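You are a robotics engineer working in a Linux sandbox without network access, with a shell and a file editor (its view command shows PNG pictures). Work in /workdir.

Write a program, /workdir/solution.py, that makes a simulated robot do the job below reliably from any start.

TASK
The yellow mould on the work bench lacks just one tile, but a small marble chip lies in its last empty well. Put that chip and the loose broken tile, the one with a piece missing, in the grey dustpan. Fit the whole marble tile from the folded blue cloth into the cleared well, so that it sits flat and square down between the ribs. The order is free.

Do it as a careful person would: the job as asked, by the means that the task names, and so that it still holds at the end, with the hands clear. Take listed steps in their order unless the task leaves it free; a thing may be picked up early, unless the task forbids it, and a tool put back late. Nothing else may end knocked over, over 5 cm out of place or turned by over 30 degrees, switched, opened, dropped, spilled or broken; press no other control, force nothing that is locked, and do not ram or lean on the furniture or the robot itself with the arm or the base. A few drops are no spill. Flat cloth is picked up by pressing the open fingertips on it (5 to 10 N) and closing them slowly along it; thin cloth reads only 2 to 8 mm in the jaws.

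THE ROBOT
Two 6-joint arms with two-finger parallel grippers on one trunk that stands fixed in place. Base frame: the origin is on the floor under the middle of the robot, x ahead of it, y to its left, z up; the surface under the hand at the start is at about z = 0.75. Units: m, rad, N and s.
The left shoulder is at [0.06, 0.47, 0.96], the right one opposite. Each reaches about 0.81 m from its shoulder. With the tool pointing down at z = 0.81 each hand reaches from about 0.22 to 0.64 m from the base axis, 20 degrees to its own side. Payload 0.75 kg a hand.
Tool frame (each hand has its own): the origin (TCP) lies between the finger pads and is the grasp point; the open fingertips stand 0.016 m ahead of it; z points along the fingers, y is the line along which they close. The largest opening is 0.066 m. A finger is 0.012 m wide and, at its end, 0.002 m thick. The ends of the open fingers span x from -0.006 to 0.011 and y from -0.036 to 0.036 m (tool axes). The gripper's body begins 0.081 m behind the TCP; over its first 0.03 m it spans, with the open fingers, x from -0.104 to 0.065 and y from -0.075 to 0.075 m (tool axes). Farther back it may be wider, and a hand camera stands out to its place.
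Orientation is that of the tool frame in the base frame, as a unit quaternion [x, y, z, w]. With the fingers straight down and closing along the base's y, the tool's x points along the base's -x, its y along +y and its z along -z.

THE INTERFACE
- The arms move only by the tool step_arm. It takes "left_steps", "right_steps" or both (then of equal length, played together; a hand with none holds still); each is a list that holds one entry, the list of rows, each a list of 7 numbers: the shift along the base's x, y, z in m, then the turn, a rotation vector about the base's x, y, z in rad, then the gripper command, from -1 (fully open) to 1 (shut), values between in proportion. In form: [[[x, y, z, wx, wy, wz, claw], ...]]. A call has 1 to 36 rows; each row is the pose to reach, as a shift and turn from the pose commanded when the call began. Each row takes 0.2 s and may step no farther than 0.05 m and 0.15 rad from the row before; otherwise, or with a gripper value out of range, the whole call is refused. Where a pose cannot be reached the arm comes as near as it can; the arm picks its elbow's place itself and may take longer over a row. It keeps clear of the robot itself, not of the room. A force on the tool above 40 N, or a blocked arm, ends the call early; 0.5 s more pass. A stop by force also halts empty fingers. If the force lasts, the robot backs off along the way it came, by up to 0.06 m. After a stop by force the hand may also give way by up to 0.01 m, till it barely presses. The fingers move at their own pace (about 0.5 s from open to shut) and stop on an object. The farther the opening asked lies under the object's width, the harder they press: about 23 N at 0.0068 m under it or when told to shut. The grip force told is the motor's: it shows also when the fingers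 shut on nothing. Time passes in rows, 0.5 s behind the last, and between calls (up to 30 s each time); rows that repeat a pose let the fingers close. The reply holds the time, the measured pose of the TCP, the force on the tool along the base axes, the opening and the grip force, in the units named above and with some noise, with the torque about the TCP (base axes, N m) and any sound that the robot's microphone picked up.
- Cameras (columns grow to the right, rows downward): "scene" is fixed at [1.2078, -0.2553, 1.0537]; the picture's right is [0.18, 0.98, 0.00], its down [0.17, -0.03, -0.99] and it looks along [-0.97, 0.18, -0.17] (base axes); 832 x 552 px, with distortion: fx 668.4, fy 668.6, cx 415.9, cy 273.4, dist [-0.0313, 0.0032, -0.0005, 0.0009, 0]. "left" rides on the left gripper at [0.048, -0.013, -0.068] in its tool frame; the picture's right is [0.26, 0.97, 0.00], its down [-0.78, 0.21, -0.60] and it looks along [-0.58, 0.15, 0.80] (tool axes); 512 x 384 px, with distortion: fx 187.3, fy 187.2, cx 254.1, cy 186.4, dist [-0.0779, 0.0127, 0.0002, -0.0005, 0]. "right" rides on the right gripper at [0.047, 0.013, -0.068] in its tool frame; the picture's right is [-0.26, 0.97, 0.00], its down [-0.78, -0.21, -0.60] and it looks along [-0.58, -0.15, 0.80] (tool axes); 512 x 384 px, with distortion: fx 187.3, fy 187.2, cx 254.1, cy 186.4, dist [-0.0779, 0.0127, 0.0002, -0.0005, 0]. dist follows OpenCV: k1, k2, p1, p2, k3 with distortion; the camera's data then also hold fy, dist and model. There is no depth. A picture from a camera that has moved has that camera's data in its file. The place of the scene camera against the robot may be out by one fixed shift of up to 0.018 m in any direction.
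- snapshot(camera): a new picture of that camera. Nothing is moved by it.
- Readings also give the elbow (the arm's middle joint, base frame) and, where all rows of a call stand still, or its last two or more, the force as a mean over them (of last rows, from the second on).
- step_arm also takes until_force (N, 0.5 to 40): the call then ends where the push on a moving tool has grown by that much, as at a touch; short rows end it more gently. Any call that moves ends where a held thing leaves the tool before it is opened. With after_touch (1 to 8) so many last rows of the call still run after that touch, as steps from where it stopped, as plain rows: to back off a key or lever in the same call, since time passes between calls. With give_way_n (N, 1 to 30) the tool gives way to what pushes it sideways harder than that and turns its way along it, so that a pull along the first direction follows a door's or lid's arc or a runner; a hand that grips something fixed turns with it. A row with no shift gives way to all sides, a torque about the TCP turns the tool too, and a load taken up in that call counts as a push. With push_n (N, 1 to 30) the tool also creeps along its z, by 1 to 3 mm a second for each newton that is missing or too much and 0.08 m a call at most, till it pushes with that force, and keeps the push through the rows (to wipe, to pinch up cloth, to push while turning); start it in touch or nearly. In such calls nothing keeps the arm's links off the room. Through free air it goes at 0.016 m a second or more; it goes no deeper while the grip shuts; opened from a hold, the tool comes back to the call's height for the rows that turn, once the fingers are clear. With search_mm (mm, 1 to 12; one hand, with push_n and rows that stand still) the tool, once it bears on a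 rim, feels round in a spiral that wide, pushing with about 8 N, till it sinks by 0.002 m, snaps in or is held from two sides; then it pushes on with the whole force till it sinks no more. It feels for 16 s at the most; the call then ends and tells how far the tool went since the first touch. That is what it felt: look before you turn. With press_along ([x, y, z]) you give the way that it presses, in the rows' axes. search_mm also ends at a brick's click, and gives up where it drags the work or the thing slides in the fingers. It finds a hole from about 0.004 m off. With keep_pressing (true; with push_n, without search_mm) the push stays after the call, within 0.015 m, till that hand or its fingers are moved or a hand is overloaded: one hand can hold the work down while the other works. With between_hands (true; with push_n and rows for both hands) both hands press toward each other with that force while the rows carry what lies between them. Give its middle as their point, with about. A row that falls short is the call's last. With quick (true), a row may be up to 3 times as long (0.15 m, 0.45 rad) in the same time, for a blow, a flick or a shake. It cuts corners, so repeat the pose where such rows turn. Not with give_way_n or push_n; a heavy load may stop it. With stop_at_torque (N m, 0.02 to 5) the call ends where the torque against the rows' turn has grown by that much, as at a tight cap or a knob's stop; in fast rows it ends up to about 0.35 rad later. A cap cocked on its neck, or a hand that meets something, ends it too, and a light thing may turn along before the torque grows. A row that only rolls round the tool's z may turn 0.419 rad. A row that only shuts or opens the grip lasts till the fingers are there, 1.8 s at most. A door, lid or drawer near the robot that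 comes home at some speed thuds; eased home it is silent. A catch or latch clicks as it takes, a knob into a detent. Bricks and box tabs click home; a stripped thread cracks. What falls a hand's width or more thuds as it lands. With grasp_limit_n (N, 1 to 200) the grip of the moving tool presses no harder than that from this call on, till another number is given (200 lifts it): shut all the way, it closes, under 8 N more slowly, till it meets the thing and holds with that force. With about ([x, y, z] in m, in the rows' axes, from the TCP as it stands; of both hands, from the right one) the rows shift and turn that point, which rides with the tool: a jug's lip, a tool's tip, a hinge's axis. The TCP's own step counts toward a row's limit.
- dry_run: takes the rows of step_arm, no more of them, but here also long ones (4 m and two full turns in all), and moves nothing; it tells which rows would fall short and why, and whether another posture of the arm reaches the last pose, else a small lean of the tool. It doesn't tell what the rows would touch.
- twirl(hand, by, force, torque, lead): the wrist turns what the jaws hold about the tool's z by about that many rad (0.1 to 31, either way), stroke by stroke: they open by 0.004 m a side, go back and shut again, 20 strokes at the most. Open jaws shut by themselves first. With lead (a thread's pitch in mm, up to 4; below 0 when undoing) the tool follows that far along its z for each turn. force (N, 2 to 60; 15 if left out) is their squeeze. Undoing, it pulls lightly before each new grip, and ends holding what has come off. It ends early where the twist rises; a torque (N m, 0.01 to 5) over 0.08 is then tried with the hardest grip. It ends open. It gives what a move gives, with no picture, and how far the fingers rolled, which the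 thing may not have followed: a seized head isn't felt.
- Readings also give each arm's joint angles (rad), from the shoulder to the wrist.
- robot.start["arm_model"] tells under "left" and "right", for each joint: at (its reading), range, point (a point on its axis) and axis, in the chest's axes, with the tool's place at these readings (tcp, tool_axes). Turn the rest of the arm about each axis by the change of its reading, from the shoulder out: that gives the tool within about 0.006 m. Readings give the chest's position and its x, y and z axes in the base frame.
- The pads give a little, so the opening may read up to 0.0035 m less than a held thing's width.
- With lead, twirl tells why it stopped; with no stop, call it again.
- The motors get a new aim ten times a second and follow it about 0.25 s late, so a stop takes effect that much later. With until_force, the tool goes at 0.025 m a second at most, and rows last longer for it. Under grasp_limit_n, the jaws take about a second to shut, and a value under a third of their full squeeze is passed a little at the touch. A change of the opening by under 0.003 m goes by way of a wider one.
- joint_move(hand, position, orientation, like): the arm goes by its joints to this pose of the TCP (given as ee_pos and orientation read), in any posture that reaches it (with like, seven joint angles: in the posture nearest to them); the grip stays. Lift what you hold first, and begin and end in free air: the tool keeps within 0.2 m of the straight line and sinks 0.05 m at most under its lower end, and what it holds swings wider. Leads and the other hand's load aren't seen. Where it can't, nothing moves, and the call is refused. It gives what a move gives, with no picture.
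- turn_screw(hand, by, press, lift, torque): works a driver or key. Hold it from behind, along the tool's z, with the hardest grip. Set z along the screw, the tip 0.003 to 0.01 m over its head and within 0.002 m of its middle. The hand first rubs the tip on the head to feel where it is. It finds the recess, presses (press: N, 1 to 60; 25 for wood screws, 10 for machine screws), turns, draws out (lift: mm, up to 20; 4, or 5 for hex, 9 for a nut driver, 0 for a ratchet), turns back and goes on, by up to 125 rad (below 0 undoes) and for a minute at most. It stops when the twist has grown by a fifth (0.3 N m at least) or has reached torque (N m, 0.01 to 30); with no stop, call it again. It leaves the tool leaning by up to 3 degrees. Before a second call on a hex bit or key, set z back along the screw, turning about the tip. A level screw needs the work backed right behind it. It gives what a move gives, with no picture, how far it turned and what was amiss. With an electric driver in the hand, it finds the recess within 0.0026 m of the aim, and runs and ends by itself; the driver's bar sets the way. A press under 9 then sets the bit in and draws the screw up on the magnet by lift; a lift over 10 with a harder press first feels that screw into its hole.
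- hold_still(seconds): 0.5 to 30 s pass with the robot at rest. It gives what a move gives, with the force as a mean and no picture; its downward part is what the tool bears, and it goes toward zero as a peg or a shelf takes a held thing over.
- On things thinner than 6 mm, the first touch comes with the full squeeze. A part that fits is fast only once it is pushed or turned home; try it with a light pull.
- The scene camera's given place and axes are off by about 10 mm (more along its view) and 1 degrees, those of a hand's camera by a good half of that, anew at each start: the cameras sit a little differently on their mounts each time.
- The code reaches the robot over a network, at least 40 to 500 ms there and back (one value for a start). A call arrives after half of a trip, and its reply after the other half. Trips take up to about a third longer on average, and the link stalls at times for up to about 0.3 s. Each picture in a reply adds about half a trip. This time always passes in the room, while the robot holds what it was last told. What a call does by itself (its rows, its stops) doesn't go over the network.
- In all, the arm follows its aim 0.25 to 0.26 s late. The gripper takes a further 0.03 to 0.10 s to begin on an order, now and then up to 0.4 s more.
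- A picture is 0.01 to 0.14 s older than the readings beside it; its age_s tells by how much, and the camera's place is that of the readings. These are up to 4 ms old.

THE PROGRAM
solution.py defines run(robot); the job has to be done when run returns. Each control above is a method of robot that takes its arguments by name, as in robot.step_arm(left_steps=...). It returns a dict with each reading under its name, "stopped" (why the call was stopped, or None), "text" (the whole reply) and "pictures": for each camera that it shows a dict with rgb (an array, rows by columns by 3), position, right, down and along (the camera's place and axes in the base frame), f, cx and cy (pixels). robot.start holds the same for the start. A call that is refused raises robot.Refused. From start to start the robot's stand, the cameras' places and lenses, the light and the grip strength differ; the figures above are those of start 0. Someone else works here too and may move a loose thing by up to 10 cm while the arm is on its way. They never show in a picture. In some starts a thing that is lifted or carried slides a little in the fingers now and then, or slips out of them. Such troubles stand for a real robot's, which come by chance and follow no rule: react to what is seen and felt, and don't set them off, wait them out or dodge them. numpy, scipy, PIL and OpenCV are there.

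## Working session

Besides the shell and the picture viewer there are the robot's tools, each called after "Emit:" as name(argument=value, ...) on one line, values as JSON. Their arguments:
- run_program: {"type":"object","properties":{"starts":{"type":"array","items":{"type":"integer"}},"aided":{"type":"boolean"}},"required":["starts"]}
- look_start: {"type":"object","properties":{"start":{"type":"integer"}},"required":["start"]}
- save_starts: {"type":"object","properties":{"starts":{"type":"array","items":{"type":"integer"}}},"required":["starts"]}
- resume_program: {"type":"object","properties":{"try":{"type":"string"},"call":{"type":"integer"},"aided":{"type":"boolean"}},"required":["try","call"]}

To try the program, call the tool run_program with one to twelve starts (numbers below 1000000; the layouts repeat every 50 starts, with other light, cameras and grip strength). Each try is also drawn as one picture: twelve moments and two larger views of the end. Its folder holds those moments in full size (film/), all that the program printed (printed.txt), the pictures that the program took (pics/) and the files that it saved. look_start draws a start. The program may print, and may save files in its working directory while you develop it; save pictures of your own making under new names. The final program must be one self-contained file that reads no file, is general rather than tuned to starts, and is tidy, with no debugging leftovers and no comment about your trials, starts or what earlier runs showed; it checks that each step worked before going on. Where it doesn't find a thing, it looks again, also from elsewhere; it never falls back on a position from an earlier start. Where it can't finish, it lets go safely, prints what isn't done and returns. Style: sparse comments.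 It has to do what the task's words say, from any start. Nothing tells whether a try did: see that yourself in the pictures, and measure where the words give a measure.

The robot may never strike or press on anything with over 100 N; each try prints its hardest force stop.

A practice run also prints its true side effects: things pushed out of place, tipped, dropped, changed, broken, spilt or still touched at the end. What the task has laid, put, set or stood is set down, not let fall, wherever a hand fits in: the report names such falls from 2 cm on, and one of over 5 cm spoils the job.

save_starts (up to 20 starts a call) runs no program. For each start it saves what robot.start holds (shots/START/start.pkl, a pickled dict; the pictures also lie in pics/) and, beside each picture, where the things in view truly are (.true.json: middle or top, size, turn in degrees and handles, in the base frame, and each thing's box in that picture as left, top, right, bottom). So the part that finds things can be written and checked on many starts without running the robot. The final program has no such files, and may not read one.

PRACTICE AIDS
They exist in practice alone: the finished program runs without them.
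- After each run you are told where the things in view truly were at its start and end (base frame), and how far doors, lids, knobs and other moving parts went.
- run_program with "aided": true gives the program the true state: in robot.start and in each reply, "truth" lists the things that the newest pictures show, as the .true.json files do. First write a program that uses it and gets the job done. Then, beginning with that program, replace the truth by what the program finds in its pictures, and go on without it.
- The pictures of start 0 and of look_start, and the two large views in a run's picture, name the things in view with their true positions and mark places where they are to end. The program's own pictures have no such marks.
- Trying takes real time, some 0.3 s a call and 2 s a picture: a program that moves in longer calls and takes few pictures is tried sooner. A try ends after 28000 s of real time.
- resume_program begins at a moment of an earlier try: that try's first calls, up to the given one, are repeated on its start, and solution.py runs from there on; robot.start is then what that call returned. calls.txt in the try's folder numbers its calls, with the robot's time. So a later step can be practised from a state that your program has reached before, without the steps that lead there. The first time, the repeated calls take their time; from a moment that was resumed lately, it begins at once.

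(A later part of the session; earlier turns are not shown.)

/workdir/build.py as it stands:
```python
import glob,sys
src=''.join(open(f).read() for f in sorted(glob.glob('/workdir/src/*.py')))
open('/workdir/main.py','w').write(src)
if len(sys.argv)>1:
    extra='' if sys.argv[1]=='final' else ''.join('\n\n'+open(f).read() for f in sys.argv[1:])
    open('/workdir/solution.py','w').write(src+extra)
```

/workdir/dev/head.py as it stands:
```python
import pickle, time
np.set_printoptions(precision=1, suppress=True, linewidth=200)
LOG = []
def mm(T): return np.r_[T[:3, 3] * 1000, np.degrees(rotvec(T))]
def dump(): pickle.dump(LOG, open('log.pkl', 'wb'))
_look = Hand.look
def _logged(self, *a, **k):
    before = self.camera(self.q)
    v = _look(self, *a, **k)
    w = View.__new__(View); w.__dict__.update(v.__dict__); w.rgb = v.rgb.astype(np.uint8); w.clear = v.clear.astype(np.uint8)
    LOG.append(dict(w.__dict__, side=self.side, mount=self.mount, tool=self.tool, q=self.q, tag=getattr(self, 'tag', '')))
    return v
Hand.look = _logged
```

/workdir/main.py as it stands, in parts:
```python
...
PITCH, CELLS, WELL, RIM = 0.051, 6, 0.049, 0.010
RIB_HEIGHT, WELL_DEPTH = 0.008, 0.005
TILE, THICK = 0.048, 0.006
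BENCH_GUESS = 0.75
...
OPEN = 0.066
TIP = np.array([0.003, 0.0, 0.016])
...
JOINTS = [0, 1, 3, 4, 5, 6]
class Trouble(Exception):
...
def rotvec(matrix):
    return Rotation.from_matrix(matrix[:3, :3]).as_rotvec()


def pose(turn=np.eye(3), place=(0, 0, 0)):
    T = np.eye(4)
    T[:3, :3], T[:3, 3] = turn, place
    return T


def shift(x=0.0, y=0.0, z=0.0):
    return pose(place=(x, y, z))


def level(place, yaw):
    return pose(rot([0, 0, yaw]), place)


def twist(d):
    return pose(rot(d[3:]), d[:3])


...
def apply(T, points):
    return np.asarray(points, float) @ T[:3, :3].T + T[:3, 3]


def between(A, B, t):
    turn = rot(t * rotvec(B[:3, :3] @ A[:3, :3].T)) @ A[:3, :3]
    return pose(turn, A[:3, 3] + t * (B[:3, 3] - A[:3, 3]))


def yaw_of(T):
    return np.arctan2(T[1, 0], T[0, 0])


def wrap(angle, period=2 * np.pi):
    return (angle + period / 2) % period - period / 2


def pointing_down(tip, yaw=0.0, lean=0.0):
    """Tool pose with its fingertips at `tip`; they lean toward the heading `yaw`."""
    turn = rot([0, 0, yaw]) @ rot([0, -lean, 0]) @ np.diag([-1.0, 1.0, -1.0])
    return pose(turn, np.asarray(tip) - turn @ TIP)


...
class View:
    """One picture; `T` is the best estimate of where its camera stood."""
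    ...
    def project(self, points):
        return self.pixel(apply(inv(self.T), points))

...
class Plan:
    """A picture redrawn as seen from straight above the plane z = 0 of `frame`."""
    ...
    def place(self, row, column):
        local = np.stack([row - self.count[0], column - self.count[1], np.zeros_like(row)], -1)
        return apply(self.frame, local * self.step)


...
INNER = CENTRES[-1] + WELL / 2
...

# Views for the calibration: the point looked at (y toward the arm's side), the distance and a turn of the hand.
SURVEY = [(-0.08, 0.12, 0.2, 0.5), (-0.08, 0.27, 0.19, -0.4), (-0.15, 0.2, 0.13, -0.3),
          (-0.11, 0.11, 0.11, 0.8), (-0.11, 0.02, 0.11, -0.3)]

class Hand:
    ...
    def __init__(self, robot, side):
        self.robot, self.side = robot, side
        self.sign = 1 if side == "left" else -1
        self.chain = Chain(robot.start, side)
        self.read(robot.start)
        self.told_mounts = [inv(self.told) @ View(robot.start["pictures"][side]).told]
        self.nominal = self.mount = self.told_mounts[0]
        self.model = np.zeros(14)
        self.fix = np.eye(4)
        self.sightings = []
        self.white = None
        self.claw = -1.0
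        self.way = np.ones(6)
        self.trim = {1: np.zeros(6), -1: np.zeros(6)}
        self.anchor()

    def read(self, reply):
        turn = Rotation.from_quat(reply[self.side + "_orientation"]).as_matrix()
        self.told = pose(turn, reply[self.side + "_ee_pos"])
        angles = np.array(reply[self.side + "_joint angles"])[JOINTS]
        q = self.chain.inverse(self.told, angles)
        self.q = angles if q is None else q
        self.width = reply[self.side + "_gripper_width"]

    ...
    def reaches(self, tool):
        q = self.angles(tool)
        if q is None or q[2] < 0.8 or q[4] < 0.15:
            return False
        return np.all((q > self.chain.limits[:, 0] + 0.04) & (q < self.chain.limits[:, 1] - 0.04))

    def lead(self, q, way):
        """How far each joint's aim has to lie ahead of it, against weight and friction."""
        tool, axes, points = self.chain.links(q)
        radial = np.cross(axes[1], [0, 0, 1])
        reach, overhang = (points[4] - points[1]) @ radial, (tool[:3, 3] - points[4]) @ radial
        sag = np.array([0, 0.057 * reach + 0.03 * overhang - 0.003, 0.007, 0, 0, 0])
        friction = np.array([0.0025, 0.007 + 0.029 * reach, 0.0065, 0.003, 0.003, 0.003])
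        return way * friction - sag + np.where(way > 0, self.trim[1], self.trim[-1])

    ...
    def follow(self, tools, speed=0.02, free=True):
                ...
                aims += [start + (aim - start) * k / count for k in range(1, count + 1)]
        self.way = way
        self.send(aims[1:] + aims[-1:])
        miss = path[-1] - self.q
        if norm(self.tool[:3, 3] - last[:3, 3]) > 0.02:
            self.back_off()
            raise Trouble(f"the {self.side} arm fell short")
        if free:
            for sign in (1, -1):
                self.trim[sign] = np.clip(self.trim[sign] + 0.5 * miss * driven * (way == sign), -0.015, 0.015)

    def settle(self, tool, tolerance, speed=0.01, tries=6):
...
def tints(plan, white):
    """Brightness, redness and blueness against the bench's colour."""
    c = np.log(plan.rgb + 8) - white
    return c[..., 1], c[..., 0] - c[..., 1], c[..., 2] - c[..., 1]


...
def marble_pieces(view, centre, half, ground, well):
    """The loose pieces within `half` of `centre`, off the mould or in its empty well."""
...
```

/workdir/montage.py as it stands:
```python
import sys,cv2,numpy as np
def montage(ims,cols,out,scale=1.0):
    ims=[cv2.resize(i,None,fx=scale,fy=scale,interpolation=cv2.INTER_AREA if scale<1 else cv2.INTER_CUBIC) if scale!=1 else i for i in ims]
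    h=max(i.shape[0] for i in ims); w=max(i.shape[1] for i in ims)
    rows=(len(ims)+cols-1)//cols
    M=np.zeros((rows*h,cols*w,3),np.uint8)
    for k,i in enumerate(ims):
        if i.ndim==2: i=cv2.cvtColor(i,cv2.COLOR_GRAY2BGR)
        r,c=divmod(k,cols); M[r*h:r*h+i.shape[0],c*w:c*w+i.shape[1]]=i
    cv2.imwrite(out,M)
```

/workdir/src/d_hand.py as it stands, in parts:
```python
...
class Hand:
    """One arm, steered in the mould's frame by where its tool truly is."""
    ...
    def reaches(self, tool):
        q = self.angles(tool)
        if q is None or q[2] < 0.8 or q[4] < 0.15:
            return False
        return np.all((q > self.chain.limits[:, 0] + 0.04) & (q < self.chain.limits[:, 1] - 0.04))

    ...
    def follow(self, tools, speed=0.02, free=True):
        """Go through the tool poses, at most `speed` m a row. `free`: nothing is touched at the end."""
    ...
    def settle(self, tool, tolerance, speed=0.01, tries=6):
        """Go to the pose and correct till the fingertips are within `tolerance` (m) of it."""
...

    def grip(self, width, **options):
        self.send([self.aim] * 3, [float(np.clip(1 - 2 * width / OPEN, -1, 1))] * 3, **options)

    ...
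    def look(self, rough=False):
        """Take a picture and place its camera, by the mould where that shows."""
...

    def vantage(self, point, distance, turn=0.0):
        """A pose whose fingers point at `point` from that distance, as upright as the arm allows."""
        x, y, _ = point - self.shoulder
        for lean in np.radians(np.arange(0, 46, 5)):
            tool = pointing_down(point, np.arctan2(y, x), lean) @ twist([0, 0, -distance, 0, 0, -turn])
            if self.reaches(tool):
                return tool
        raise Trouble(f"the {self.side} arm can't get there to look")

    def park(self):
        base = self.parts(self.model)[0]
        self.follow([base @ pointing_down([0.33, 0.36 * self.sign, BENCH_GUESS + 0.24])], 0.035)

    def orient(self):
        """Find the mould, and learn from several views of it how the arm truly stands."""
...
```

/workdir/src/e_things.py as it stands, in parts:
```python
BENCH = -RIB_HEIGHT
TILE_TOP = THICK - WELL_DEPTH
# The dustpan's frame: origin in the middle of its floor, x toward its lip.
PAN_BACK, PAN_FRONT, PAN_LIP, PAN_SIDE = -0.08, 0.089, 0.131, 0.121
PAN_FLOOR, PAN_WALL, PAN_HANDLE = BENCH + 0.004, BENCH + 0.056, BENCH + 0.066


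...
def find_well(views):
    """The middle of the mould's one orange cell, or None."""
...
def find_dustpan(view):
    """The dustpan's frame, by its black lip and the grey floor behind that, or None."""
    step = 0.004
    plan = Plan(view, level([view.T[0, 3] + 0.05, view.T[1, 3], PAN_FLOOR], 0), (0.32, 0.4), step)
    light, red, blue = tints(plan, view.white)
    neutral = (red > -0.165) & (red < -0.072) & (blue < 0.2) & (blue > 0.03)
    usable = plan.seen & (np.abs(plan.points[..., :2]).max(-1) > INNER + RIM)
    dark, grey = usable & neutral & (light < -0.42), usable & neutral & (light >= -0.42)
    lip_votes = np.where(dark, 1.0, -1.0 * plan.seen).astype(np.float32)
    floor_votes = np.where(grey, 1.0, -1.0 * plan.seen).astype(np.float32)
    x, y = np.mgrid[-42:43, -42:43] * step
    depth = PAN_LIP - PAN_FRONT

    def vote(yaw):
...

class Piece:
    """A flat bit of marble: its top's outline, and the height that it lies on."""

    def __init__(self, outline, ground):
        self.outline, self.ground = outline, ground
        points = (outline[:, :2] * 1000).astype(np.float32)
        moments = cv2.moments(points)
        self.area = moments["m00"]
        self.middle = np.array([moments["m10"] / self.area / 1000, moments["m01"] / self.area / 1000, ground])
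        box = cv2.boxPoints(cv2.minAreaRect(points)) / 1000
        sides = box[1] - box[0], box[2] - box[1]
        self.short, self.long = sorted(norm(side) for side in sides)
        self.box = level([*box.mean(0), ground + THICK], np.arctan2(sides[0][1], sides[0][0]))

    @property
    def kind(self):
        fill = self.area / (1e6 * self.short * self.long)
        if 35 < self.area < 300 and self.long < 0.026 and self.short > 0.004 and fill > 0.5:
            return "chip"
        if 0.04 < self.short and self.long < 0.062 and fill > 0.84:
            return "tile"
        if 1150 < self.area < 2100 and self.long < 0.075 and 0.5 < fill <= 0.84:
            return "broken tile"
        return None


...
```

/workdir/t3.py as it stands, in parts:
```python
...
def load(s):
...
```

```bash
cd /workdir && cat > t15.py <<'E'
import pickle
from main import *
np.set_printoptions(precision=0,suppress=True,linewidth=200,floatmode='fixed',sign=' ')
L=pickle.load(open(f'runs/008_start3/log.pkl','rb'))
E=[e for e in L if e['side']=='right']; q0=E[0]['q']
for e in E[:42]:
    a=np.array(e['reply']['right_joint angles'])[JOINTS]
    f=lambda v:' '.join('%4.0f'%x for x in v*1e3)
    print('daim',f(e['aim']-e['a0']),'| dq',f(e['q']-e['before']),'| angles',f(a-q0),'| lag',f(e['aim']-e['lead']-e['q']),e['n'])
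print(E[3]['reply']['text'])
E
python3 t15.py
```

```text
daim    0    2    0    0    0    0 | dq    0    0    4   -0   -4    0 | angles    0    0   -2   -0    1    1 | lag    3   23    5   -1   -0    6 1
daim    5    0  -18    0    0    1 | dq    5    7  -16   -0   -0    5 | angles    6    6  -13   -0   -2    6 | lag    3   16    3   -0   -0    2 3
daim    7  -44  -12    0    0    0 | dq    7   -7   -1   -0   -5    1 | angles   11   -1  -16    1   -6    4 | lag    4  -21   -8   -0    5    1 1
daim    0   50    0   -7    3    0 | dq    2    7   -4  -10    1    3 | angles   13    6  -18   -9   -6    9 | lag    2   21   -3    2    6   -2 3
daim   -8    0    0  -13    6    0 | dq   -6    3   -0   -3    8   -5 | angles    7    9  -20  -14    5    4 | lag    0   19   -3   -7    4    3 1
daim    0    0   15    0    0    0 | dq    0    0   11   -8   -3    1 | angles    7    9   -9  -19    0    4 | lag   -0   18    2    0    7    2 3
daim    0    0   13    0    0   -8 | dq    0    1    6    1    4   -0 | angles    7   11   -4  -19    5    4 | lag   -0   17    8   -0    3   -6 1
daim    0    0    6    0    0    0 | dq    0    0   15   -0   -6    1 | angles    6   11   12  -19   -2    4 | lag   -1   17   -0    0    9   -6 3
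daim   -8    0    0    4  -17    0 | dq   -7    3   -4    5  -14   -5 | angles    0   13   10  -18  -18    1 | lag   -2   14    4   -0    6   -1 1
daim    0  -41    0    4    2    0 | dq    0   -5    4   -1    4    0 | angles    0    7   12  -16  -13   -1 | lag   -2  -22    0    5    3   -1 3
daim    9    0   14   -1    0    0 | dq    7   -3    8   -0   -0    1 | angles    7    6   19  -16  -13    2 | lag    1  -19    7    4    3   -2 1
daim    0    0  -19    0    0    0 | dq    0   -1   -9    3    2    2 | angles    7    4   10  -14   -9    2 | lag    1  -18   -3    1    1   -4 3
daim   17  -14  -17   -9   17   -8 | dq   17  -13  -12  -11   12   -7 | angles   23   -8   -4  -25    1   -3 | lag    1  -20   -8    3    6   -5 1
daim    0   -8   -6    0    0    0 | dq   -1  -10  -11    2    3   -2 | angles   23  -19  -16  -25    6   -6 | lag    2  -18   -3    1    3   -3 3
daim    0    0    0    0   10    0 | dq    1   -1   -2   -1   10    1 | angles   23  -19  -16  -25   15   -6 | lag    1  -17   -1    2    3   -3 1
daim    0    0   15    0    0    0 | dq   -1   -0    9    1   -2   -3 | angles   23  -21   -6  -25   12   -6 | lag    2  -17    6    1    5   -1 3
daim    0   45    0    0    8    7 | dq    0    7    6    0    3    7 | angles   23  -12   -2  -25   17    2 | lag    2   21    0    1   11   -1 1
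daim    0    0    0    0    0    8 | dq   -0    2   -1   -0    3   -0 | angles   23  -10   -2  -25   19    2 | lag    2   19    1    1    7    8 3
daim    0    4    0    0  -17    0 | dq    1    5   -2    2  -11   10 | angles   23   -7   -2  -19    6    6 | lag    1   19    3   -2    1   -1 1
daim    0    0  -18    9    0   10 | dq   -0    0  -11    3   -0   10 | angles   23   -3  -18  -16   10   18 | lag    1   18   -4    4    2   -1 3
daim    0    0   16    0    0   -6 | dq    0    3    5    2    1   -5 | angles   23   -3   -9  -14    6   13 | lag    1   16    8    2    1   -2 1
daim    0    0    0    2  -10    0 | dq   -0   -1    7    3  -14   -1 | angles   23   -3   -6  -12   -4   11 | lag    1   17    0    1    6   -1 3
daim   -5    0   17    0    0    0 | dq   -3    1   10   -0    8   -0 | angles   21   -3    6  -12    1   11 | lag   -1   16    7    1   -2   -1 1
daim    0    0    0    7   -7    0 | dq   -0    1    4    3  -12    0 | angles   21   -1    8   -9   -9   11 | lag   -1   16    3    5    3   -1 3
daim   -8    0    0   -0  -13    0 | dq   -7    1   -1    4   -2   -1 | angles   14   -1    8   -7  -13   11 | lag   -2   14    5    1   -8   -0 1
daim   19  -45   19  -10   -9   18 | dq   15   -4    2  -10   -5   16 | angles   28   -5   12  -16  -20   28 | lag    2  -27   21    1  -12    2 3
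daim   -8   54    0    3    0    0 | dq   -3   10   10   -0  -11    2 | angles   27    6   20  -16  -30   30 | lag   -3   16   12    4   -1   -0 1
daim    0    0    0   -1    8   -6 | dq   -3   -1    7    1   -0   -2 | angles   23    6   26  -16  -28   28 | lag   -0   17    5    2    8   -4 3
daim    0    0  -14    0    0    0 | dq   -1    1   -5    2    8   -1 | angles   23    6   22  -12  -21   27 | lag    0   15   -4   -0    0   -3 1
daim   -7    9    0    0    0   -3 | dq   -3   -0    1   -3   -7   -0 | angles   20    7   22  -16  -27   25 | lag   -3   25   -5    2    7   -6 3
daim    0    0    0    1    4    0 | dq   -1    6   -3    1    8   -4 | angles   20   13   19  -14  -20   23 | lag   -2   18   -2    2    4   -3 1
daim   -3    0    0    4    0    0 | dq   -2    1   -3    0    2   -2 | angles   16   14   19  -14  -20   21 | lag   -3   17    2    6    2   -0 3
daim    0  -46    0    0    0   -5 | dq   -2   -4    2    5   -2   -2 | angles   14   11   17   -9  -20   18 | lag   -1  -24   -0    1    4   -3 1
daim    0    0  -11   -7    6    0 | dq    0   -0  -11   -6   10    0 | angles   14    9    8  -14  -13   18 | lag   -1  -23   -1   -1   -0   -3 3
daim   -6    0    0    3    0    0 | dq   -4   -2   -1    1   -0   -3 | angles   11    7    6  -14  -13   16 | lag   -2  -22   -0    1    0   -0 1
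daim    0   -6    0  -12    0  -10 | dq   -1   -7   -1   -6   -0   -8 | angles    9    0    6  -19  -11    6 | lag   -2  -21    1   -4    0   -3 3
daim    0    0  -15    0    0    0 | dq    0   -2   -9   -6   -2   -1 | angles    9   -1   -4  -23  -11    6 | lag   -2  -19   -5    2    2   -2 1
daim    0    0    0    0    0    9 | dq   -1   -2    1    3   -2    3 | angles    9   -1   -6  -23  -13    9 | lag   -1  -17   -5   -0    4    4 3
daim   13  -19  -15    9    7    7 | dq   11  -18   -8    4    4   13 | angles   20  -21  -13  -18   -9   21 | lag    2  -18  -13    5    7   -1 1
daim    0    0    0    0  -15    0 | dq   -1   -0  -10    4   -5   -3 | angles   20  -21  -22  -16  -14   21 | lag    2  -18   -2    1   -3    1 3
daim  -11    0    0    0    0    0 | dq   -8   -2    1    1   -2    1 | angles   13  -22  -23  -14  -16   21 | lag   -1  -16   -4   -0   -1    1 1
daim    0    0    0   -7    0    0 | dq   -1    2   -5   -4   -6   -0 | angles    9  -22  -23  -18  -25   20 | lag    0  -18    1   -3    5    1 3
time: 215.3
left_ee_pos: [0.332, 0.3611, 1.0072]
left_orientation: [0.001, 1.0, 0.002, 0.001]
left_force: [7.6, -3.8, -1.0]
left_torque: [-0.11, -0.14, 0.06]
left_gripper_width: 0.066
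left_finger_force: 0.0
left_joint angles: [0.384, -0.199, 0.0, 1.969, -0.003, 1.374, 0.382]
left_elbow: [0.0591, 0.4699, 1.2658]
right_ee_pos: [0.4257, -0.0236, 0.8287]
right_orientation: [-0.427, 0.903, 0.018, 0.046]
right_force: [-11.8, -15.0, 0.8]
right_torque: [0.34, -0.18, 0.04]
right_gripper_width: 0.066
right_finger_force: 0.1
right_joint angles: [0.887, 0.873, 0.0, 0.967, -0.007, 1.204, 0.005]
right_elbow: [0.229, -0.2621, 1.107]
right joints allow a turn about the tool's z of: [2.967, -2.967]
chest position: [-0.0, -0.0001, 0.9598]
chest axes: [[1.0, 0.0, 0.0], [0.0, 1.0, 0.0], [0.0, 0.0, 1.0]]
```

```bash
cd /workdir && python3 - <<'E'
p='src/d_hand.py'; s=open(p).read()
s=s.replace("q[2] < 0.8 or","q[2] < ELBOW_BEND or")
s=s.replace("self.trim = {1: np.zeros(6), -1: np.zeros(6)}","self.trim = np.zeros(6)")
s=s.replace("0.0065, 0.003, 0.003, 0.003])","0.005, 0.0028, 0.003, 0.003])")
s=s.replace("return way * friction - sag + np.where(way > 0, self.trim[1], self.trim[-1])","return way * friction - sag + self.trim")
s=s.replace("""            for sign in (1, -1):
                self.trim[sign] = np.clip(self.trim[sign] + 0.5 * miss * driven * (way == sign), -0.015, 0.015)
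""","""            self.trim = np.clip(self.trim + 0.3 * miss * driven, -0.015, 0.015)
""")
s=s.replace("""

# Views for the""","""

# With a straighter elbow the joints' friction alone reads as a force near the robot's limit.
ELBOW_BEND = 0.95
# Views for the""",1)
open(p,'w').write(s)
E
python3 build.py
cat > dv.py <<'E'
import pickle,time,json,glob
from main import *
from montage import montage
np.set_printoptions(precision=1,suppress=True,linewidth=220)
WELL0=np.array([-.1275,-.0255,0])
def mm(T): return np.r_[T[:3, 3] * 1000, np.degrees(rotvec(T))]
def load(run):
    out=[]
    for e in pickle.load(open(f'runs/{run}/log.pkl','rb')):
        if 'rgb' not in e: continue
        v=View.__new__(View); v.__dict__.update(e); v.rgb=v.rgb.astype(np.float32); v.clear=v.clear.astype(np.float32); out.append(v)
    for side in ('left','right'):
        V=[v for v in out if v.side==side]
        w=next((v.white for v in V if v.white is not None),None)
        for v in V: v.white=w
    return out
def bgr(v): return np.ascontiguousarray(v.rgb.astype(np.uint8)[:,:,::-1])
def show(p,grid=None,k=1):
    im=cv2.resize(np.ascontiguousarray(p.rgb.astype(np.uint8)[:,:,::-1]),None,fx=k,fy=k)
    if grid:
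      for ax,n in enumerate(p.count):
        c=p.frame[ax,3]
        for g in np.arange(np.ceil((c-n*p.step)/grid),(c+n*p.step)/grid):
            i=int(round(((g*grid-c)/p.step+n)*k))
            if ax==0: cv2.line(im,(0,i),(8,i),(255,0,0),1); cv2.putText(im,'%d'%round(g*grid*1000),(10,i+4),0,.35,(255,0,0))
            else: cv2.line(im,(i,0),(i,8),(255,0,0),1); cv2.putText(im,'%d'%round(g*grid*1000),(i-10,20),0,.35,(255,0,0))
    return im
def draw(im,p,pts,col=(0,0,255),k=1):
    q=apply(inv(p.frame),pts)[:,:2]/p.step+p.count
    cv2.polylines(im,[np.round(q[:,::-1]*k*8).astype(np.int32)],True,col,1,cv2.LINE_AA,3)
    return im
E
cat > t16.py <<'E'
from dv import *
V=load('006_start0'); ims=[]
for i in (5,8,11,19,22,25):
    v=V[i]; p=Plan(v,shift(*WELL0[:2],0),.035,.0002); im=show(p,.01)
    for P in marble_pieces(v,WELL0,.04,-WELL_DEPTH,WELL0): draw(im,p,P.outline); print(i,P.kind,P.area,P.middle*1e3,P.short,P.long)
    ims.append(im)
montage(ims,3,'tmp/z.png')
ims=[bgr(V[i]) for i in (0,1,2,8)]; montage(ims,2,'tmp/y.png')
for run in ('006_start0','006_start4'):
  V=load(run)
  for i in (0,1,2):
    v=V[i]; o=[]
    for c,h in (((-.185,0),(.015,.12)),((0,.287),(.04,.08)),((.075,.287),(.012,.08))):
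        p=Plan(v,shift(*c,-.004),h,.002); o.append(np.array([np.median(t[p.seen])*100 if p.seen.any() else np.nan for t in tints(p,v.white)]))
    print(run,i,*o)
E
python3 t16.py
```

```text
5 chip 61.875 [-128.9  -23.6   -5. ] 0.007334958 0.011048874
8 chip 71.25 [-129.4  -23.    -5. ] 0.008263444 0.011513109
11 chip 72.375 [-129.4  -23.2   -5. ] 0.008000001 0.012
19 chip 61.25 [-128.6  -25.2   -5. ] 0.006798909 0.011700432
22 chip 64.75 [-128.7  -25.4   -5. ] 0.006957018 0.0120166475
25 chip 68.625 [-128.8  -25.4   -5. ] 0.007334972 0.012163037
006_start0 0 [ 2.4  1.5 -2.3] [-7.  -9.   6.4] [-86.3  -9.2   5.7]
006_start0 1 [ 3.4  1.6 -2.4] [-7.7 -8.7  6.4] [-92.2  -8.3   5.4]
006_start0 2 [ 4.6 -1.5  0.1] [-20.3  -8.3   6.2] [-98.   -8.2   5.2]
006_start4 0 [10.1  0.8 -2.9] [ -1.2 -10.2   6.3] [-75.9 -10.8   6.4]
006_start4 1 [ 9.9 -1.5 -1.3] [-3.2 -9.7  6. ] [-89.5  -9.2   5.3]
006_start4 2 [-0.   1.3 -3.3] [-18.3  -9.3   5.8] [-97.   -9.4   5.2]
```

View /workdir/tmp/z.png

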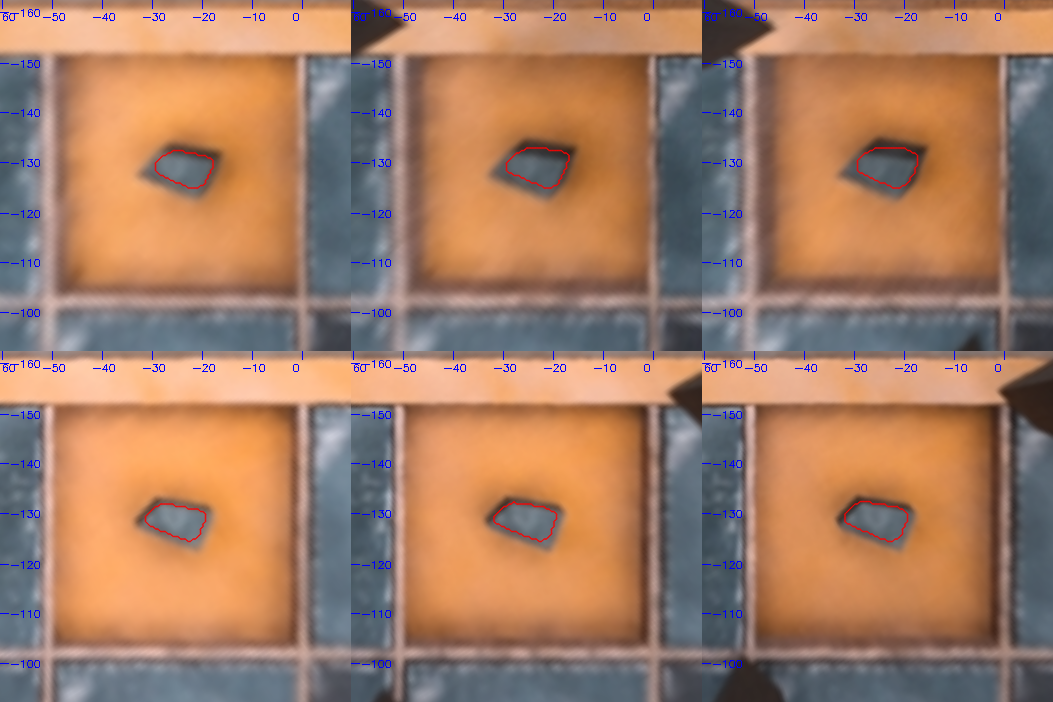

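View /workdir/tmp/y.png

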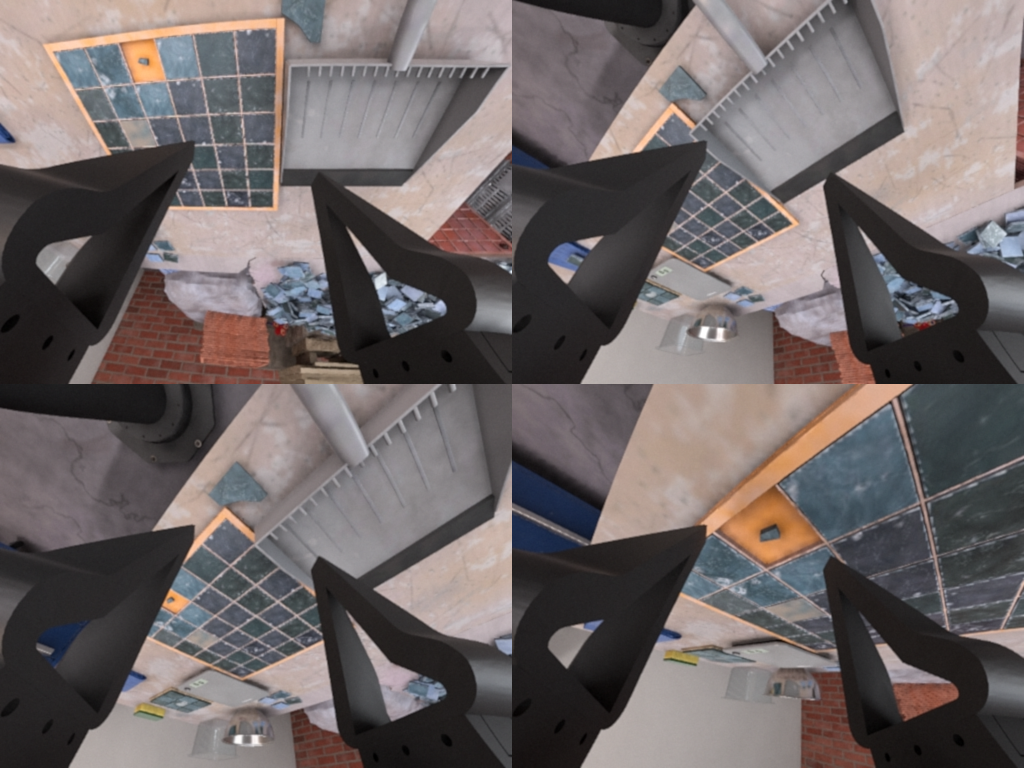

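```bash
cd /workdir && cat > t17.py <<'E'
from dv import *
ims=[]
for s in range(4):
    D=pickle.load(open(f'tmp/fit{s}.pkl','rb'))
    E=[e for e in D['log'] if 'pic' in e and e['tag']=='tile']
    print(len(E))
    for e in E[-2:]:
        v=View(e['pic']); v.T=inv(D['M'])@e['true']; u=v.project(np.array([-.105,-.4035,.018])); print(u,v.T[:3,3]*1e3)
        x,y=int(u[0]),int(max(u[1],65)); ims.append(cv2.resize(bgr(v)[y-65:y+65,x-85:x+85],None,fx=2,fy=2,interpolation=cv2.INTER_CUBIC))
montage(ims,4,'tmp/z.png')
E
python3 t17.py
```

```text
5
[241.8  97.9] [-114.2 -443.   159.7]
[258.7 144.9] [-109.1 -462.3  136.9]
5Traceback (most recent call last):
  File "/workdir/t17.py", line 8, in <module>
    v=View(e['pic']); v.T=inv(D['M'])@e['true']; u=v.project(np.array([-.105,-.4035,.018])); print(u,v.T[:3,3]*1e3)
                                      ~^^^^^^^^
KeyError: 'true'
```

View /workdir/tmp/z.png

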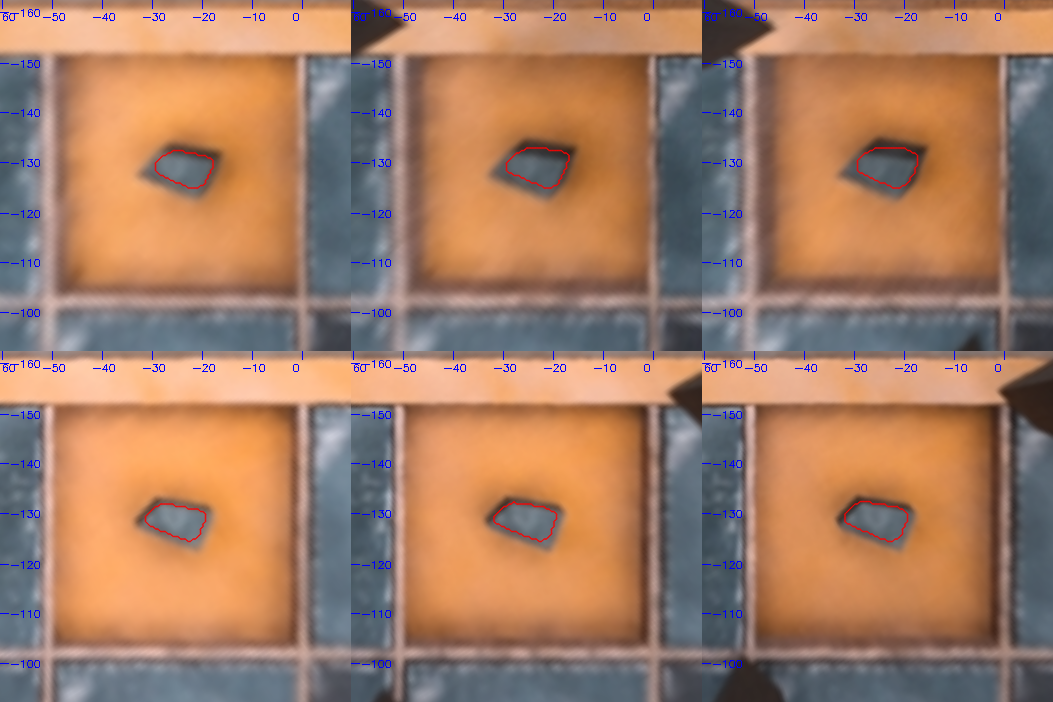

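```bash
cd /workdir && cat > t17.py <<'E'
from dv import *
V=load('006_start4'); ims=[]
def vert(y): return pose(np.array([[0,1,0],[0,0,-1],[-1,0,0]],float),[0,y,0.02])
for i,y in ((0,.406),(1,.406),(1,.168)):
    p=Plan(V[i],vert(y),(.06,.16),.0005); im=show(p)
    for x in np.arange(-.12,.11,.02):
        for z in np.arange(-.008,.06,.01):
            q=apply(inv(p.frame),[x,y,z])[:2]/p.step+p.count; cv2.circle(im,(int(q[1]),int(q[0])),1,(0,0,255),-1)
    ims.append(im)
montage(ims,1,'tmp/z.png')
E
python3 t17.py
```

```text
(no output)
```

View /workdir/tmp/z.png

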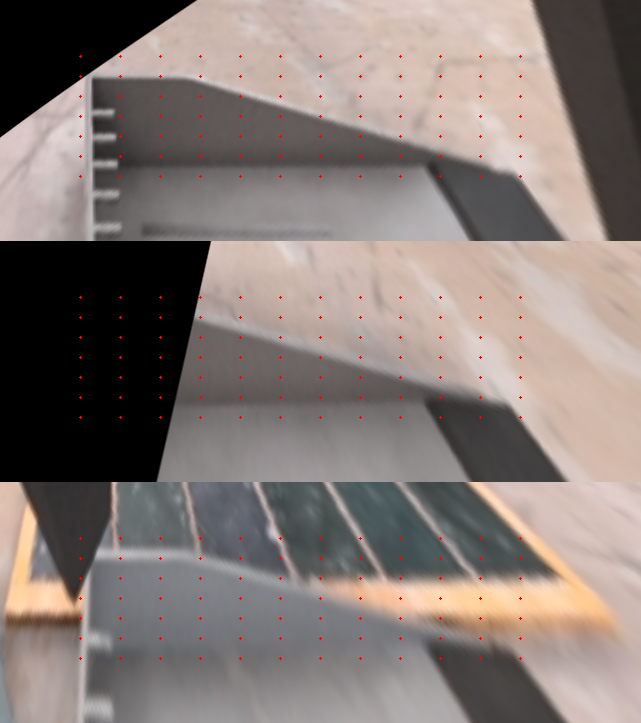

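```bash
cd /workdir && python3 - <<'E'
p='src/e_things.py'; s=open(p).read()
s=s.replace('''PAN_BACK, PAN_FRONT, PAN_LIP, PAN_SIDE = -0.08, 0.089, 0.131, 0.121
PAN_FLOOR, PAN_WALL, PAN_HANDLE = BENCH + 0.004, BENCH + 0.056, BENCH + 0.066
''','''PAN_BACK, PAN_TAPER, PAN_FRONT, PAN_LIP, PAN_SIDE = -0.08, -0.03, 0.089, 0.131, 0.121
PAN_FLOOR, PAN_WALL, PAN_HANDLE = BENCH + 0.005, BENCH + 0.053, BENCH + 0.066
CLOTH_GUESS = BENCH + 0.02
''')
s=s.replace("neutral = (red > -0.165) & (red < -0.072) & (blue < 0.2) & (blue > 0.03)","neutral = (red > -0.165) & (red < -0.05) & (blue < 0.2) & (blue > 0.02)")
s=s[:s.index('class Piece')]+'''class Site:
    """The mould and the dustpan, as heights over the bench's plan."""

    def __init__(self, well):
        self.well, self.pan = well, None

    def in_well(self, points):
        return np.abs(points[..., :2] - self.well[:2]).max(-1) < WELL / 2

    def in_pan(self, points):
        x, y, _ = np.moveaxis(apply(inv(self.pan), points), -1, 0)
        return (x > PAN_BACK) & (x < PAN_FRONT - 0.01) & (np.abs(y) < PAN_SIDE)

    def ground(self, points):
        out = np.abs(points[..., :2]).max(-1)
        z = np.select([self.in_well(points), out < INNER, out < INNER + RIM], [-WELL_DEPTH, TILE_TOP, 0.0], BENCH)
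        return z if self.pan is None else np.where(self.in_pan(points), PAN_FLOOR, z)

    def top(self, points):
        if self.pan is None:
            return self.ground(points)
        x, y, _ = np.moveaxis(apply(inv(self.pan), points), -1, 0)
        within = (x > PAN_BACK - 0.008) & (x < PAN_LIP) & (np.abs(y) < PAN_SIDE + 0.008)
        wall = within & ((x < PAN_BACK + 0.018) | (np.abs(y) > PAN_SIDE - 0.012))
        handle = (x > PAN_BACK - 0.14) & (x < PAN_BACK) & (np.abs(y) < 0.022)
        walls = np.interp(x, [PAN_TAPER, PAN_LIP], [PAN_WALL, PAN_FLOOR])
        return np.maximum(self.ground(points), np.select([handle, wall, within], [PAN_HANDLE, walls, PAN_FLOOR], BENCH))

    def room(self, points, margin=0.0):
        """The least height of the points over what lies under them or within `margin` of that."""
        around = margin * np.array([[0, 0, 0], [1, 0, 0], [-1, 0, 0], [0, 1, 0], [0, -1, 0]])
        return np.min(points[:, None, 2] - self.top(points[:, None] + around))


class Piece:
    """A flat bit of marble: its outline, at the height of its top."""

    def __init__(self, outline):
        self.outline, self.ground = outline, outline[0, 2] - THICK
        points = (outline[:, :2] * 1000).astype(np.float32)
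        moments = cv2.moments(points)
        self.area = moments["m00"]
        self.middle = np.array([moments["m10"] / self.area / 1000, moments["m01"] / self.area / 1000, self.ground])
        box = cv2.boxPoints(cv2.minAreaRect(points)) / 1000
        sides = box[1] - box[0], box[2] - box[1]
        self.short, self.long = sorted(norm(side) for side in sides)
        self.box = level([*box.mean(0), self.ground + THICK], np.arctan2(sides[0][1], sides[0][0]))

    @property
    def kind(self):
        fill = self.area / (1e6 * self.short * self.long)
        if 35 < self.area < 300 and self.long < 0.026 and self.short > 0.004 and fill > 0.5:
            return "chip"
        if 0.04 < self.short and self.long < 0.062 and fill > 0.84:
            return "tile"
        if 1150 < self.area < 2100 and self.long < 0.075 and 0.5 < fill <= 0.84:
            return "broken tile"
        return None


def marble_pieces(view, site, centre, half):
    """The loose pieces within `half` of `centre`, off the mould or in its empty well."""
    step = 0.0005 if np.max(half) < 0.1 else 0.001
    plan = Plan(view, shift(centre[0], centre[1]), half, step)
    plan.rgb = cv2.GaussianBlur(plan.rgb, (0, 0), 0.0006 / step)
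    light, red, blue = tints(plan, view.white)
    on_mould = np.abs(plan.points[..., :2]).max(-1) < INNER + RIM / 2
    marble = np.where(site.in_well(plan.points), red < 0.04, (red < -0.175) & ~on_mould)
    marble &= (blue < 0.27) & (light > -1.3) & plan.seen
    brush = lambda size: cv2.getStructuringElement(cv2.MORPH_ELLIPSE, (int(size / step) | 1,) * 2)
    marble = cv2.morphologyEx(marble.astype(np.uint8), cv2.MORPH_OPEN, brush(0.003))
    marble = cv2.morphologyEx(marble, cv2.MORPH_CLOSE, brush(0.005))
    hidden = cv2.dilate(np.pad(~plan.seen[1:-1, 1:-1], 1, constant_values=True).astype(np.uint8), np.ones((3, 3)))
    pieces, eye = [], view.T[:3, 3]
    for contour in cv2.findContours(marble, cv2.RETR_EXTERNAL, cv2.CHAIN_APPROX_NONE)[0]:
        columns, rows = contour[:, 0].T
        if cv2.contourArea(contour) * step ** 2 < 30e-6 or hidden[rows, columns].mean() > 0.05:
            continue
        outline = plan.place(rows, columns)
        ring = cv2.polylines(np.zeros_like(marble), [contour], True, 1, int(0.012 / step)) > marble
        ground = CLOTH_GUESS if np.median(blue[ring]) > 0.3 else site.ground(outline.mean(0))
        outline = eye + (outline - eye) * (1 - (ground + THICK / 2) / eye[2])
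        pieces.append(Piece(outline + [0, 0, THICK / 2]))
    return pieces
'''
open(p,'w').write(s)

p='src/d_hand.py'; s=open(p).read()
s=s.replace('''    def grip(self, width, **options):''','''    def travel(self, tool):
        """Go to the pose by way of a height that clears the things on the bench."""
        lifted = [shift(z=max(0.0, SAFE_HEIGHT - apply(T, TIP)[2])) @ T for T in (self.tool, tool)]
        near = norm((tool - self.tool)[:2, 3]) < 0.02 and norm(rotvec(inv(self.tool) @ tool)) < 0.2
        self.follow([tool] if near else lifted + [tool], 0.03)

    def grip(self, width, **options):''')
s=s.replace('''ELBOW_BEND = 0.95
''','''ELBOW_BEND = 0.95
SAFE_HEIGHT = 0.085
''')
s=s.replace('''        self.follow([base @ pointing_down([0.33, 0.36 * self.sign, BENCH_GUESS + 0.24])], 0.035)''','''        self.travel(base @ pointing_down([0.33, 0.36 * self.sign, BENCH_GUESS + 0.24]))''')
s=s.replace('''    def vantage(self, point, distance, turn=0.0):
        """A pose whose fingers point at `point` from that distance, as upright as the arm allows."""
        x, y, _ = point - self.shoulder
        for lean in np.radians(np.arange(0, 46, 5)):
            tool = pointing_down(point, np.arctan2(y, x), lean) @ twist([0, 0, -distance, 0, 0, -turn])
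''','''    def heading(self, point):
        x, y, _ = point - self.shoulder
        return np.arctan2(y, x)

    def vantage(self, point, distance=0.0, turn=0.0):
        """A pose whose fingers point at `point` from that distance, as upright as the arm allows."""
        for lean in LEANS:
            tool = pointing_down(point, self.heading(point), lean) @ twist([0, 0, -distance, 0, 0, -turn])
''')
s=s.replace('''SAFE_HEIGHT = 0.085
''','''SAFE_HEIGHT = 0.085
LEANS = np.radians(np.arange(0, 46, 3))
''')
s=s.replace("""can't get there to look""","""can't get there""")
open(p,'w').write(s)
E
cat > src/f_grasp.py <<'E'


def hand_points(width):
    """Points on the outside of the fingers, the gripper's body and the camera (tool frame)."""
    points = [[TIP[0] + a * (0.0052 + 0.33 * h), side * (width / 2 + b * (0.002 + 0.42 * h)), TIP[2] - h]
              for h in (0, 0.004, 0.008, 0.016, 0.03, 0.045, 0.06, 0.08)
              for a in (-1, 0, 1) for b in (0, 1) for side in (-1, 1)]
    points += [[x, y, -0.081] for x in np.linspace(-0.104, 0.065, 12) for y in np.linspace(-0.075, 0.075, 11)]
    points += [[x, y, -0.055] for x in (0.03, 0.05, 0.07) for y in (-0.035, -0.015, 0.0, 0.015, 0.035)]
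    return np.array(points)


def pinches(piece):
    """Ways to pinch the piece, as (cost, middle, heading, span), the surest first."""
    found = []
    for heading in np.radians(np.arange(-180, 180, 3)):
        frame = level(piece.middle, heading)
        x, y, _ = apply(inv(frame), piece.outline).T
        half = min(0.007, 0.25 * np.ptp(x))
        for along in np.arange(-0.018, 0.0181, 0.001):
            cuts = [y[np.abs(x - along - d) < 0.0008] for d in (-half, 0, half)]
            if min(len(cut) for cut in cuts) < 2:
                continue
            sides = np.array([[cut.min(), cut.max()] for cut in cuts])
            slant = np.sqrt(np.mean((np.diff(sides, axis=0) / half) ** 2))
            span = np.ptp(sides)
            if slant < 0.55 and 0.005 < span < OPEN - 0.011:
                middle = apply(frame, [along, (sides.min() + sides.max()) / 2, 0])
                found.append((3 * slant + 1.5 * abs(along) / np.ptp(x), middle, heading, span))
    return sorted(found, key=lambda pinch: pinch[0])


def plan_grasp(hand, site, piece):
    """The tool's pose, the opening to come down with and the span that the jaws will meet."""
    best, least = None, np.inf
    for cost, middle, heading, span in pinches(piece):
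        turn = abs(wrap(heading - hand.heading(middle)))
        opening = min(OPEN, span + 0.014)
        for lean in LEANS[LEANS < 0.7]:
            total = cost + 0.15 * turn + 1.5 * lean
            if total >= least or turn > 2.4:
                break
            tool = pointing_down(middle, heading, lean)
            points = apply(tool, hand_points(opening))
            rise = piece.ground - points[:, 2].min()
            tool = shift(z=rise) @ tool
            if site.room(points + [0, 0, rise], 0.003) > -0.0015 and hand.reaches(tool):
                best, least = (tool, opening, span), total
    return best
E
cat > src/h_job.py <<'E'


class Job:
    def __init__(self, robot):
        self.left, self.right = Hand(robot, "left"), Hand(robot, "right")
        self.site = None
        self.last_seen = {}

    def survey(self, hand):
        views = hand.orient()
        if self.site is None:
            well = find_well(views)
            if well is None:
                raise Trouble("no empty well is to be seen")
            self.site = Site(well)
            self.last_seen["chip"] = well
        for view in views:
            for piece in marble_pieces(view, self.site, (0, 0), (0.25, 0.6)):
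                if piece.kind in ("tile", "broken tile"):
                    self.last_seen[piece.kind] = piece.middle
            pan = find_dustpan(view) if hand is self.left and self.site.pan is None else None
            self.site.pan = self.site.pan if pan is None else pan

    def inspect(self, hand, point, distance):
        hand.grip(OPEN)
        hand.travel(hand.vantage(point, distance))
        return hand.look()

    def piece_in(self, view, kind, near, half):
        pieces = [p for p in marble_pieces(view, self.site, near, half) if p.kind == kind]
        return min(pieces, key=lambda p: norm(p.middle - near), default=None)

    def locate(self, hand, kind):
        near = self.last_seen.get(kind, np.array([-0.1, 0.25 * hand.sign, 0]))
        for x, y in ((0, 0), (0.07, 0), (-0.07, 0), (0, 0.1), (0, -0.1)):
            piece = self.piece_in(self.inspect(hand, near + [x, y, 0], 0.11), kind, near, 0.2)
            if piece:
                self.last_seen[kind] = piece.middle
                return piece
        raise Trouble(f"the {kind} is not to be seen")

    def locate_pan(self):
        known = level([0, 0.3, 0], 0) if self.site.pan is None else self.site.pan
        for x, y, distance in ((0.04, 0, 0.17), (0.1, 0, 0.2), (0, 0.1, 0.22), (0, -0.1, 0.22), (-0.08, 0, 0.22)):
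            pan = find_dustpan(self.inspect(self.left, apply(known, [x, y, 0]), distance))
            if pan is not None:
                self.site.pan = pan
                return
        raise Trouble("the dustpan is not to be seen")

    def pick_scrap(self, hand, kind, piece):
        """Gives the piece's points in the tool's frame."""
        for _ in range(4):
            grasp = plan_grasp(hand, self.site, piece)
            if grasp is None:
                raise Trouble(f"the fingers don't fit round the {kind}")
            tool, opening, span = grasp
            hover = shift(z=0.025) @ tool
            there = norm((hand.tool - hover)[:3, 3]) < 0.004 and norm(rotvec(inv(hand.tool) @ hover)) < 0.12
            if there:
                break
            hand.travel(hover)
            piece = self.piece_in(hand.look(), kind, piece.middle, 0.06)
            if piece is None:
                raise Trouble(f"the {kind} is no longer where it was")
        print(kind, 'grasp', mm(tool), opening, span, piece.middle * 1000, piece.area)
        hand.grip(opening)
        hand.settle(shift(z=0.011) @ tool, 0.0015)
        hand.follow([shift(z=0.0003) @ tool], 0.004, free=False)
        print('   down', mm(inv(tool) @ hand.tool), (hand.tool - tool)[2, 3] * 1000)
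        hand.look()
        print('   seen', mm(inv(tool) @ hand.tool), (hand.tool - tool)[2, 3] * 1000)
        hand.grip(0)
        print('   width', hand.width)
        load = apply(inv(hand.tool), np.vstack([piece.outline[::4], piece.outline[::4] - [0, 0, THICK]]))
        hand.follow([shift(z=0.018) @ hand.tool], 0.006)
        hand.look()
        if not 0.5 * span < hand.width < span + 0.004:
            raise Trouble(f"the {kind} is not in the jaws")
        return load

    def carry_to_pan(self, hand, load, spot):
        """Carry the load low, in over the front of the dustpan's side, and set it down at `spot`."""
        site, start = self.site, hand.tool
        points = np.vstack([load, hand_points(hand.width)])
        x, y, _ = apply(inv(site.pan), apply(start, TIP))
        side = np.sign(y)
        outside, gate = side * (PAN_SIDE + 0.05), 0.06
        corners = [(x, y)] + [(x, outside)] * (x < PAN_BACK and abs(y) < abs(outside))
        corners += [(gate, outside), (gate, side * (PAN_SIDE - 0.05)), spot]
        legs = [np.linspace(a, b, int(norm(np.subtract(a, b)) / 0.015) + 2)[1:] for a, b in zip(corners, corners[1:])]
        route = apply(site.pan, np.pad(np.vstack(legs), ((0, 0), (0, 1))))
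        tools = []
        for k, point in enumerate(route):
            upright = hand.vantage(point + [0, 0, 0.03])
            turn = between(start, upright, min(1.0, (k + 1) / 6))[:3, :3]
            tools.append(pose(turn, point - turn @ TIP))
        rises = np.array([0.01 - site.room(apply(tool, points), 0.008) for tool in tools])
        rises = (rises - 0.008 * np.abs(np.subtract.outer(*[np.arange(len(rises))] * 2))).max(1)
        print('   rises', rises * 1000 + PAN_FLOOR * 1000)
        tools = [shift(z=rise) @ tool for rise, tool in zip(rises, tools)]
        hand.follow([shift(z=max(0.0, tools[0][2, 3] - start[2, 3])) @ start] + tools, 0.02)
        hand.look()
        hand.follow([shift(z=-site.room(apply(hand.tool, points)) - 0.001) @ hand.tool], 0.004, free=False)
        hand.grip(hand.width + 0.01)
        hand.follow([shift(z=0.03) @ hand.tool], 0.01)

    def bin(self, kind, spot):
        hand = self.left
        piece = self.locate(hand, kind)
        if not self.site.in_pan(piece.outline).all():
            self.locate_pan()
            print('pan', mm(self.site.pan))
            load = self.pick_scrap(hand, kind, piece)
            self.carry_to_pan(hand, load, spot)
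            self.last_seen[kind] = apply(self.site.pan, [*spot, 0])
            piece = self.locate(hand, kind)
            print(kind, 'now', apply(inv(self.site.pan), piece.middle) * 1000, piece.area)
E
cat > dev/e3.py <<'E'
def run(robot):
    job = Job(robot)
    try:
        job.right.park()
        job.survey(job.left); print(job.last_seen)
        for kind, spot in (('broken tile', (0.01, 0.02)), ('chip', (0.01, -0.05))):
            try: job.bin(kind, spot)
            except Trouble as e: print('TROUBLE', e); job.left.grip(OPEN)
        job.left.park()
        h = job.right; job.survey(h); p = job.locate(h, 'tile'); print('tile', mm(p.box), p.short, p.long)
        for yaw in (0, np.pi / 2):
          for z in (0.06, 0.025, 0.008):
            h.tag = 'tile'; h.travel(pointing_down(p.box[:3, 3] + [0, 0, z], yaw)); h.look()
        h.park()
    finally:
        dump()
E
python3 build.py dev/head.py dev/e3.py && cat > t18.py <<'E'
from dv import *
V=load('006_start0'); site=Site(WELL0)
for i in range(5):
    pan=find_dustpan(V[i]); print(None if pan is None else mm(pan),[(p.kind,p.middle*1e3,p.area) for p in marble_pieces(V[i],site,(0,0),(.25,.6)) if p.kind])
site.pan=level([-.035,.287,PAN_FLOOR],0)
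class R:
    start=pickle.load(open('shots/0/start.pkl','rb'))
    def joint_move(s,**k): return s.start
h=Hand(R(),'left'); h.model[:3]=-.555,.0565,-.758
for i,c in ((3,(-.165,.186)),(8,WELL0)):
    p=[p for p in marble_pieces(V[i],site,c,.06) if p.kind][0]; t=time.time(); P=pinches(p); print(p.kind,len(P),time.time()-t,[(round(a,2),b[:2]*1e3,round(np.degrees(c)),round(d*1e3,1)) for a,b,c,d in P[:4]])
    g=plan_grasp(h,site,p); T=g[0]; print(apply(T,TIP)*1e3,np.degrees(yaw_of(T@np.diag([-1,1,-1,1]))),np.degrees(np.arccos(-T[2,2])),g[1:],time.time()-t)
E
python3 t18.py
```

```text
[-36.8 290.5  -3.    0.    0.   -1. ] [('chip', array([-127.9,  -25.5,   -5. ]), 51.221057713919436)]
[-39.3 290.7  -3.    0.    0.   -1. ] [('broken tile', array([-164.2,  185.3,   -8. ]), 1205.9518930339254)]
[-40.9 291.7  -3.    0.    0.   -1. ] [('broken tile', array([-164.2,  185.3,   -8. ]), 1408.3219538931735)]
[-99.4 331.6  -3.    0.    0.   38. ] [('chip', array([-127.7,  -25.3,   -5. ]), 66.85399953652814), ('broken tile', array([-165.,  187.,   -8.]), 1499.2080107313814)]
None [('chip', array([-127.8,  -25.3,   -5. ]), 54.16159791008977)]
broken tile 1218 0.1636972427368164 [(np.float64(0.29), array([-174. ,  182.9]), 0, np.float64(46.7)), (np.float64(0.29), array([-174. ,  182.9]), -180, np.float64(46.7)), (np.float64(0.32), array([-175. ,  182.9]), 0, np.float64(46.7)), (np.float64(0.32), array([-175. ,  182.9]), -180, np.float64(46.7))]
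[-174.   182.9   -8. ] 0.0 0.0 (np.float64(0.06066968967152474), np.float64(0.04666968967152474)) 0.33858489990234375
chip 430 0.06863999366760254 [(np.float64(0.33), array([-127.4,  -25.2]), 75, np.float64(8.8)), (np.float64(0.33), array([-127.4,  -25.2]), -105, np.float64(8.8)), (np.float64(0.34), array([-127.6,  -25.1]), 72, np.float64(8.9)), (np.float64(0.34), array([-127.6,  -25.1]), -108, np.float64(8.9))]
[-127.2  -25.2   -1.7] -93.0 39.00000000000001 (np.float64(0.02307135664741905), np.float64(0.009071356647419052)) 17.837275743484497
```

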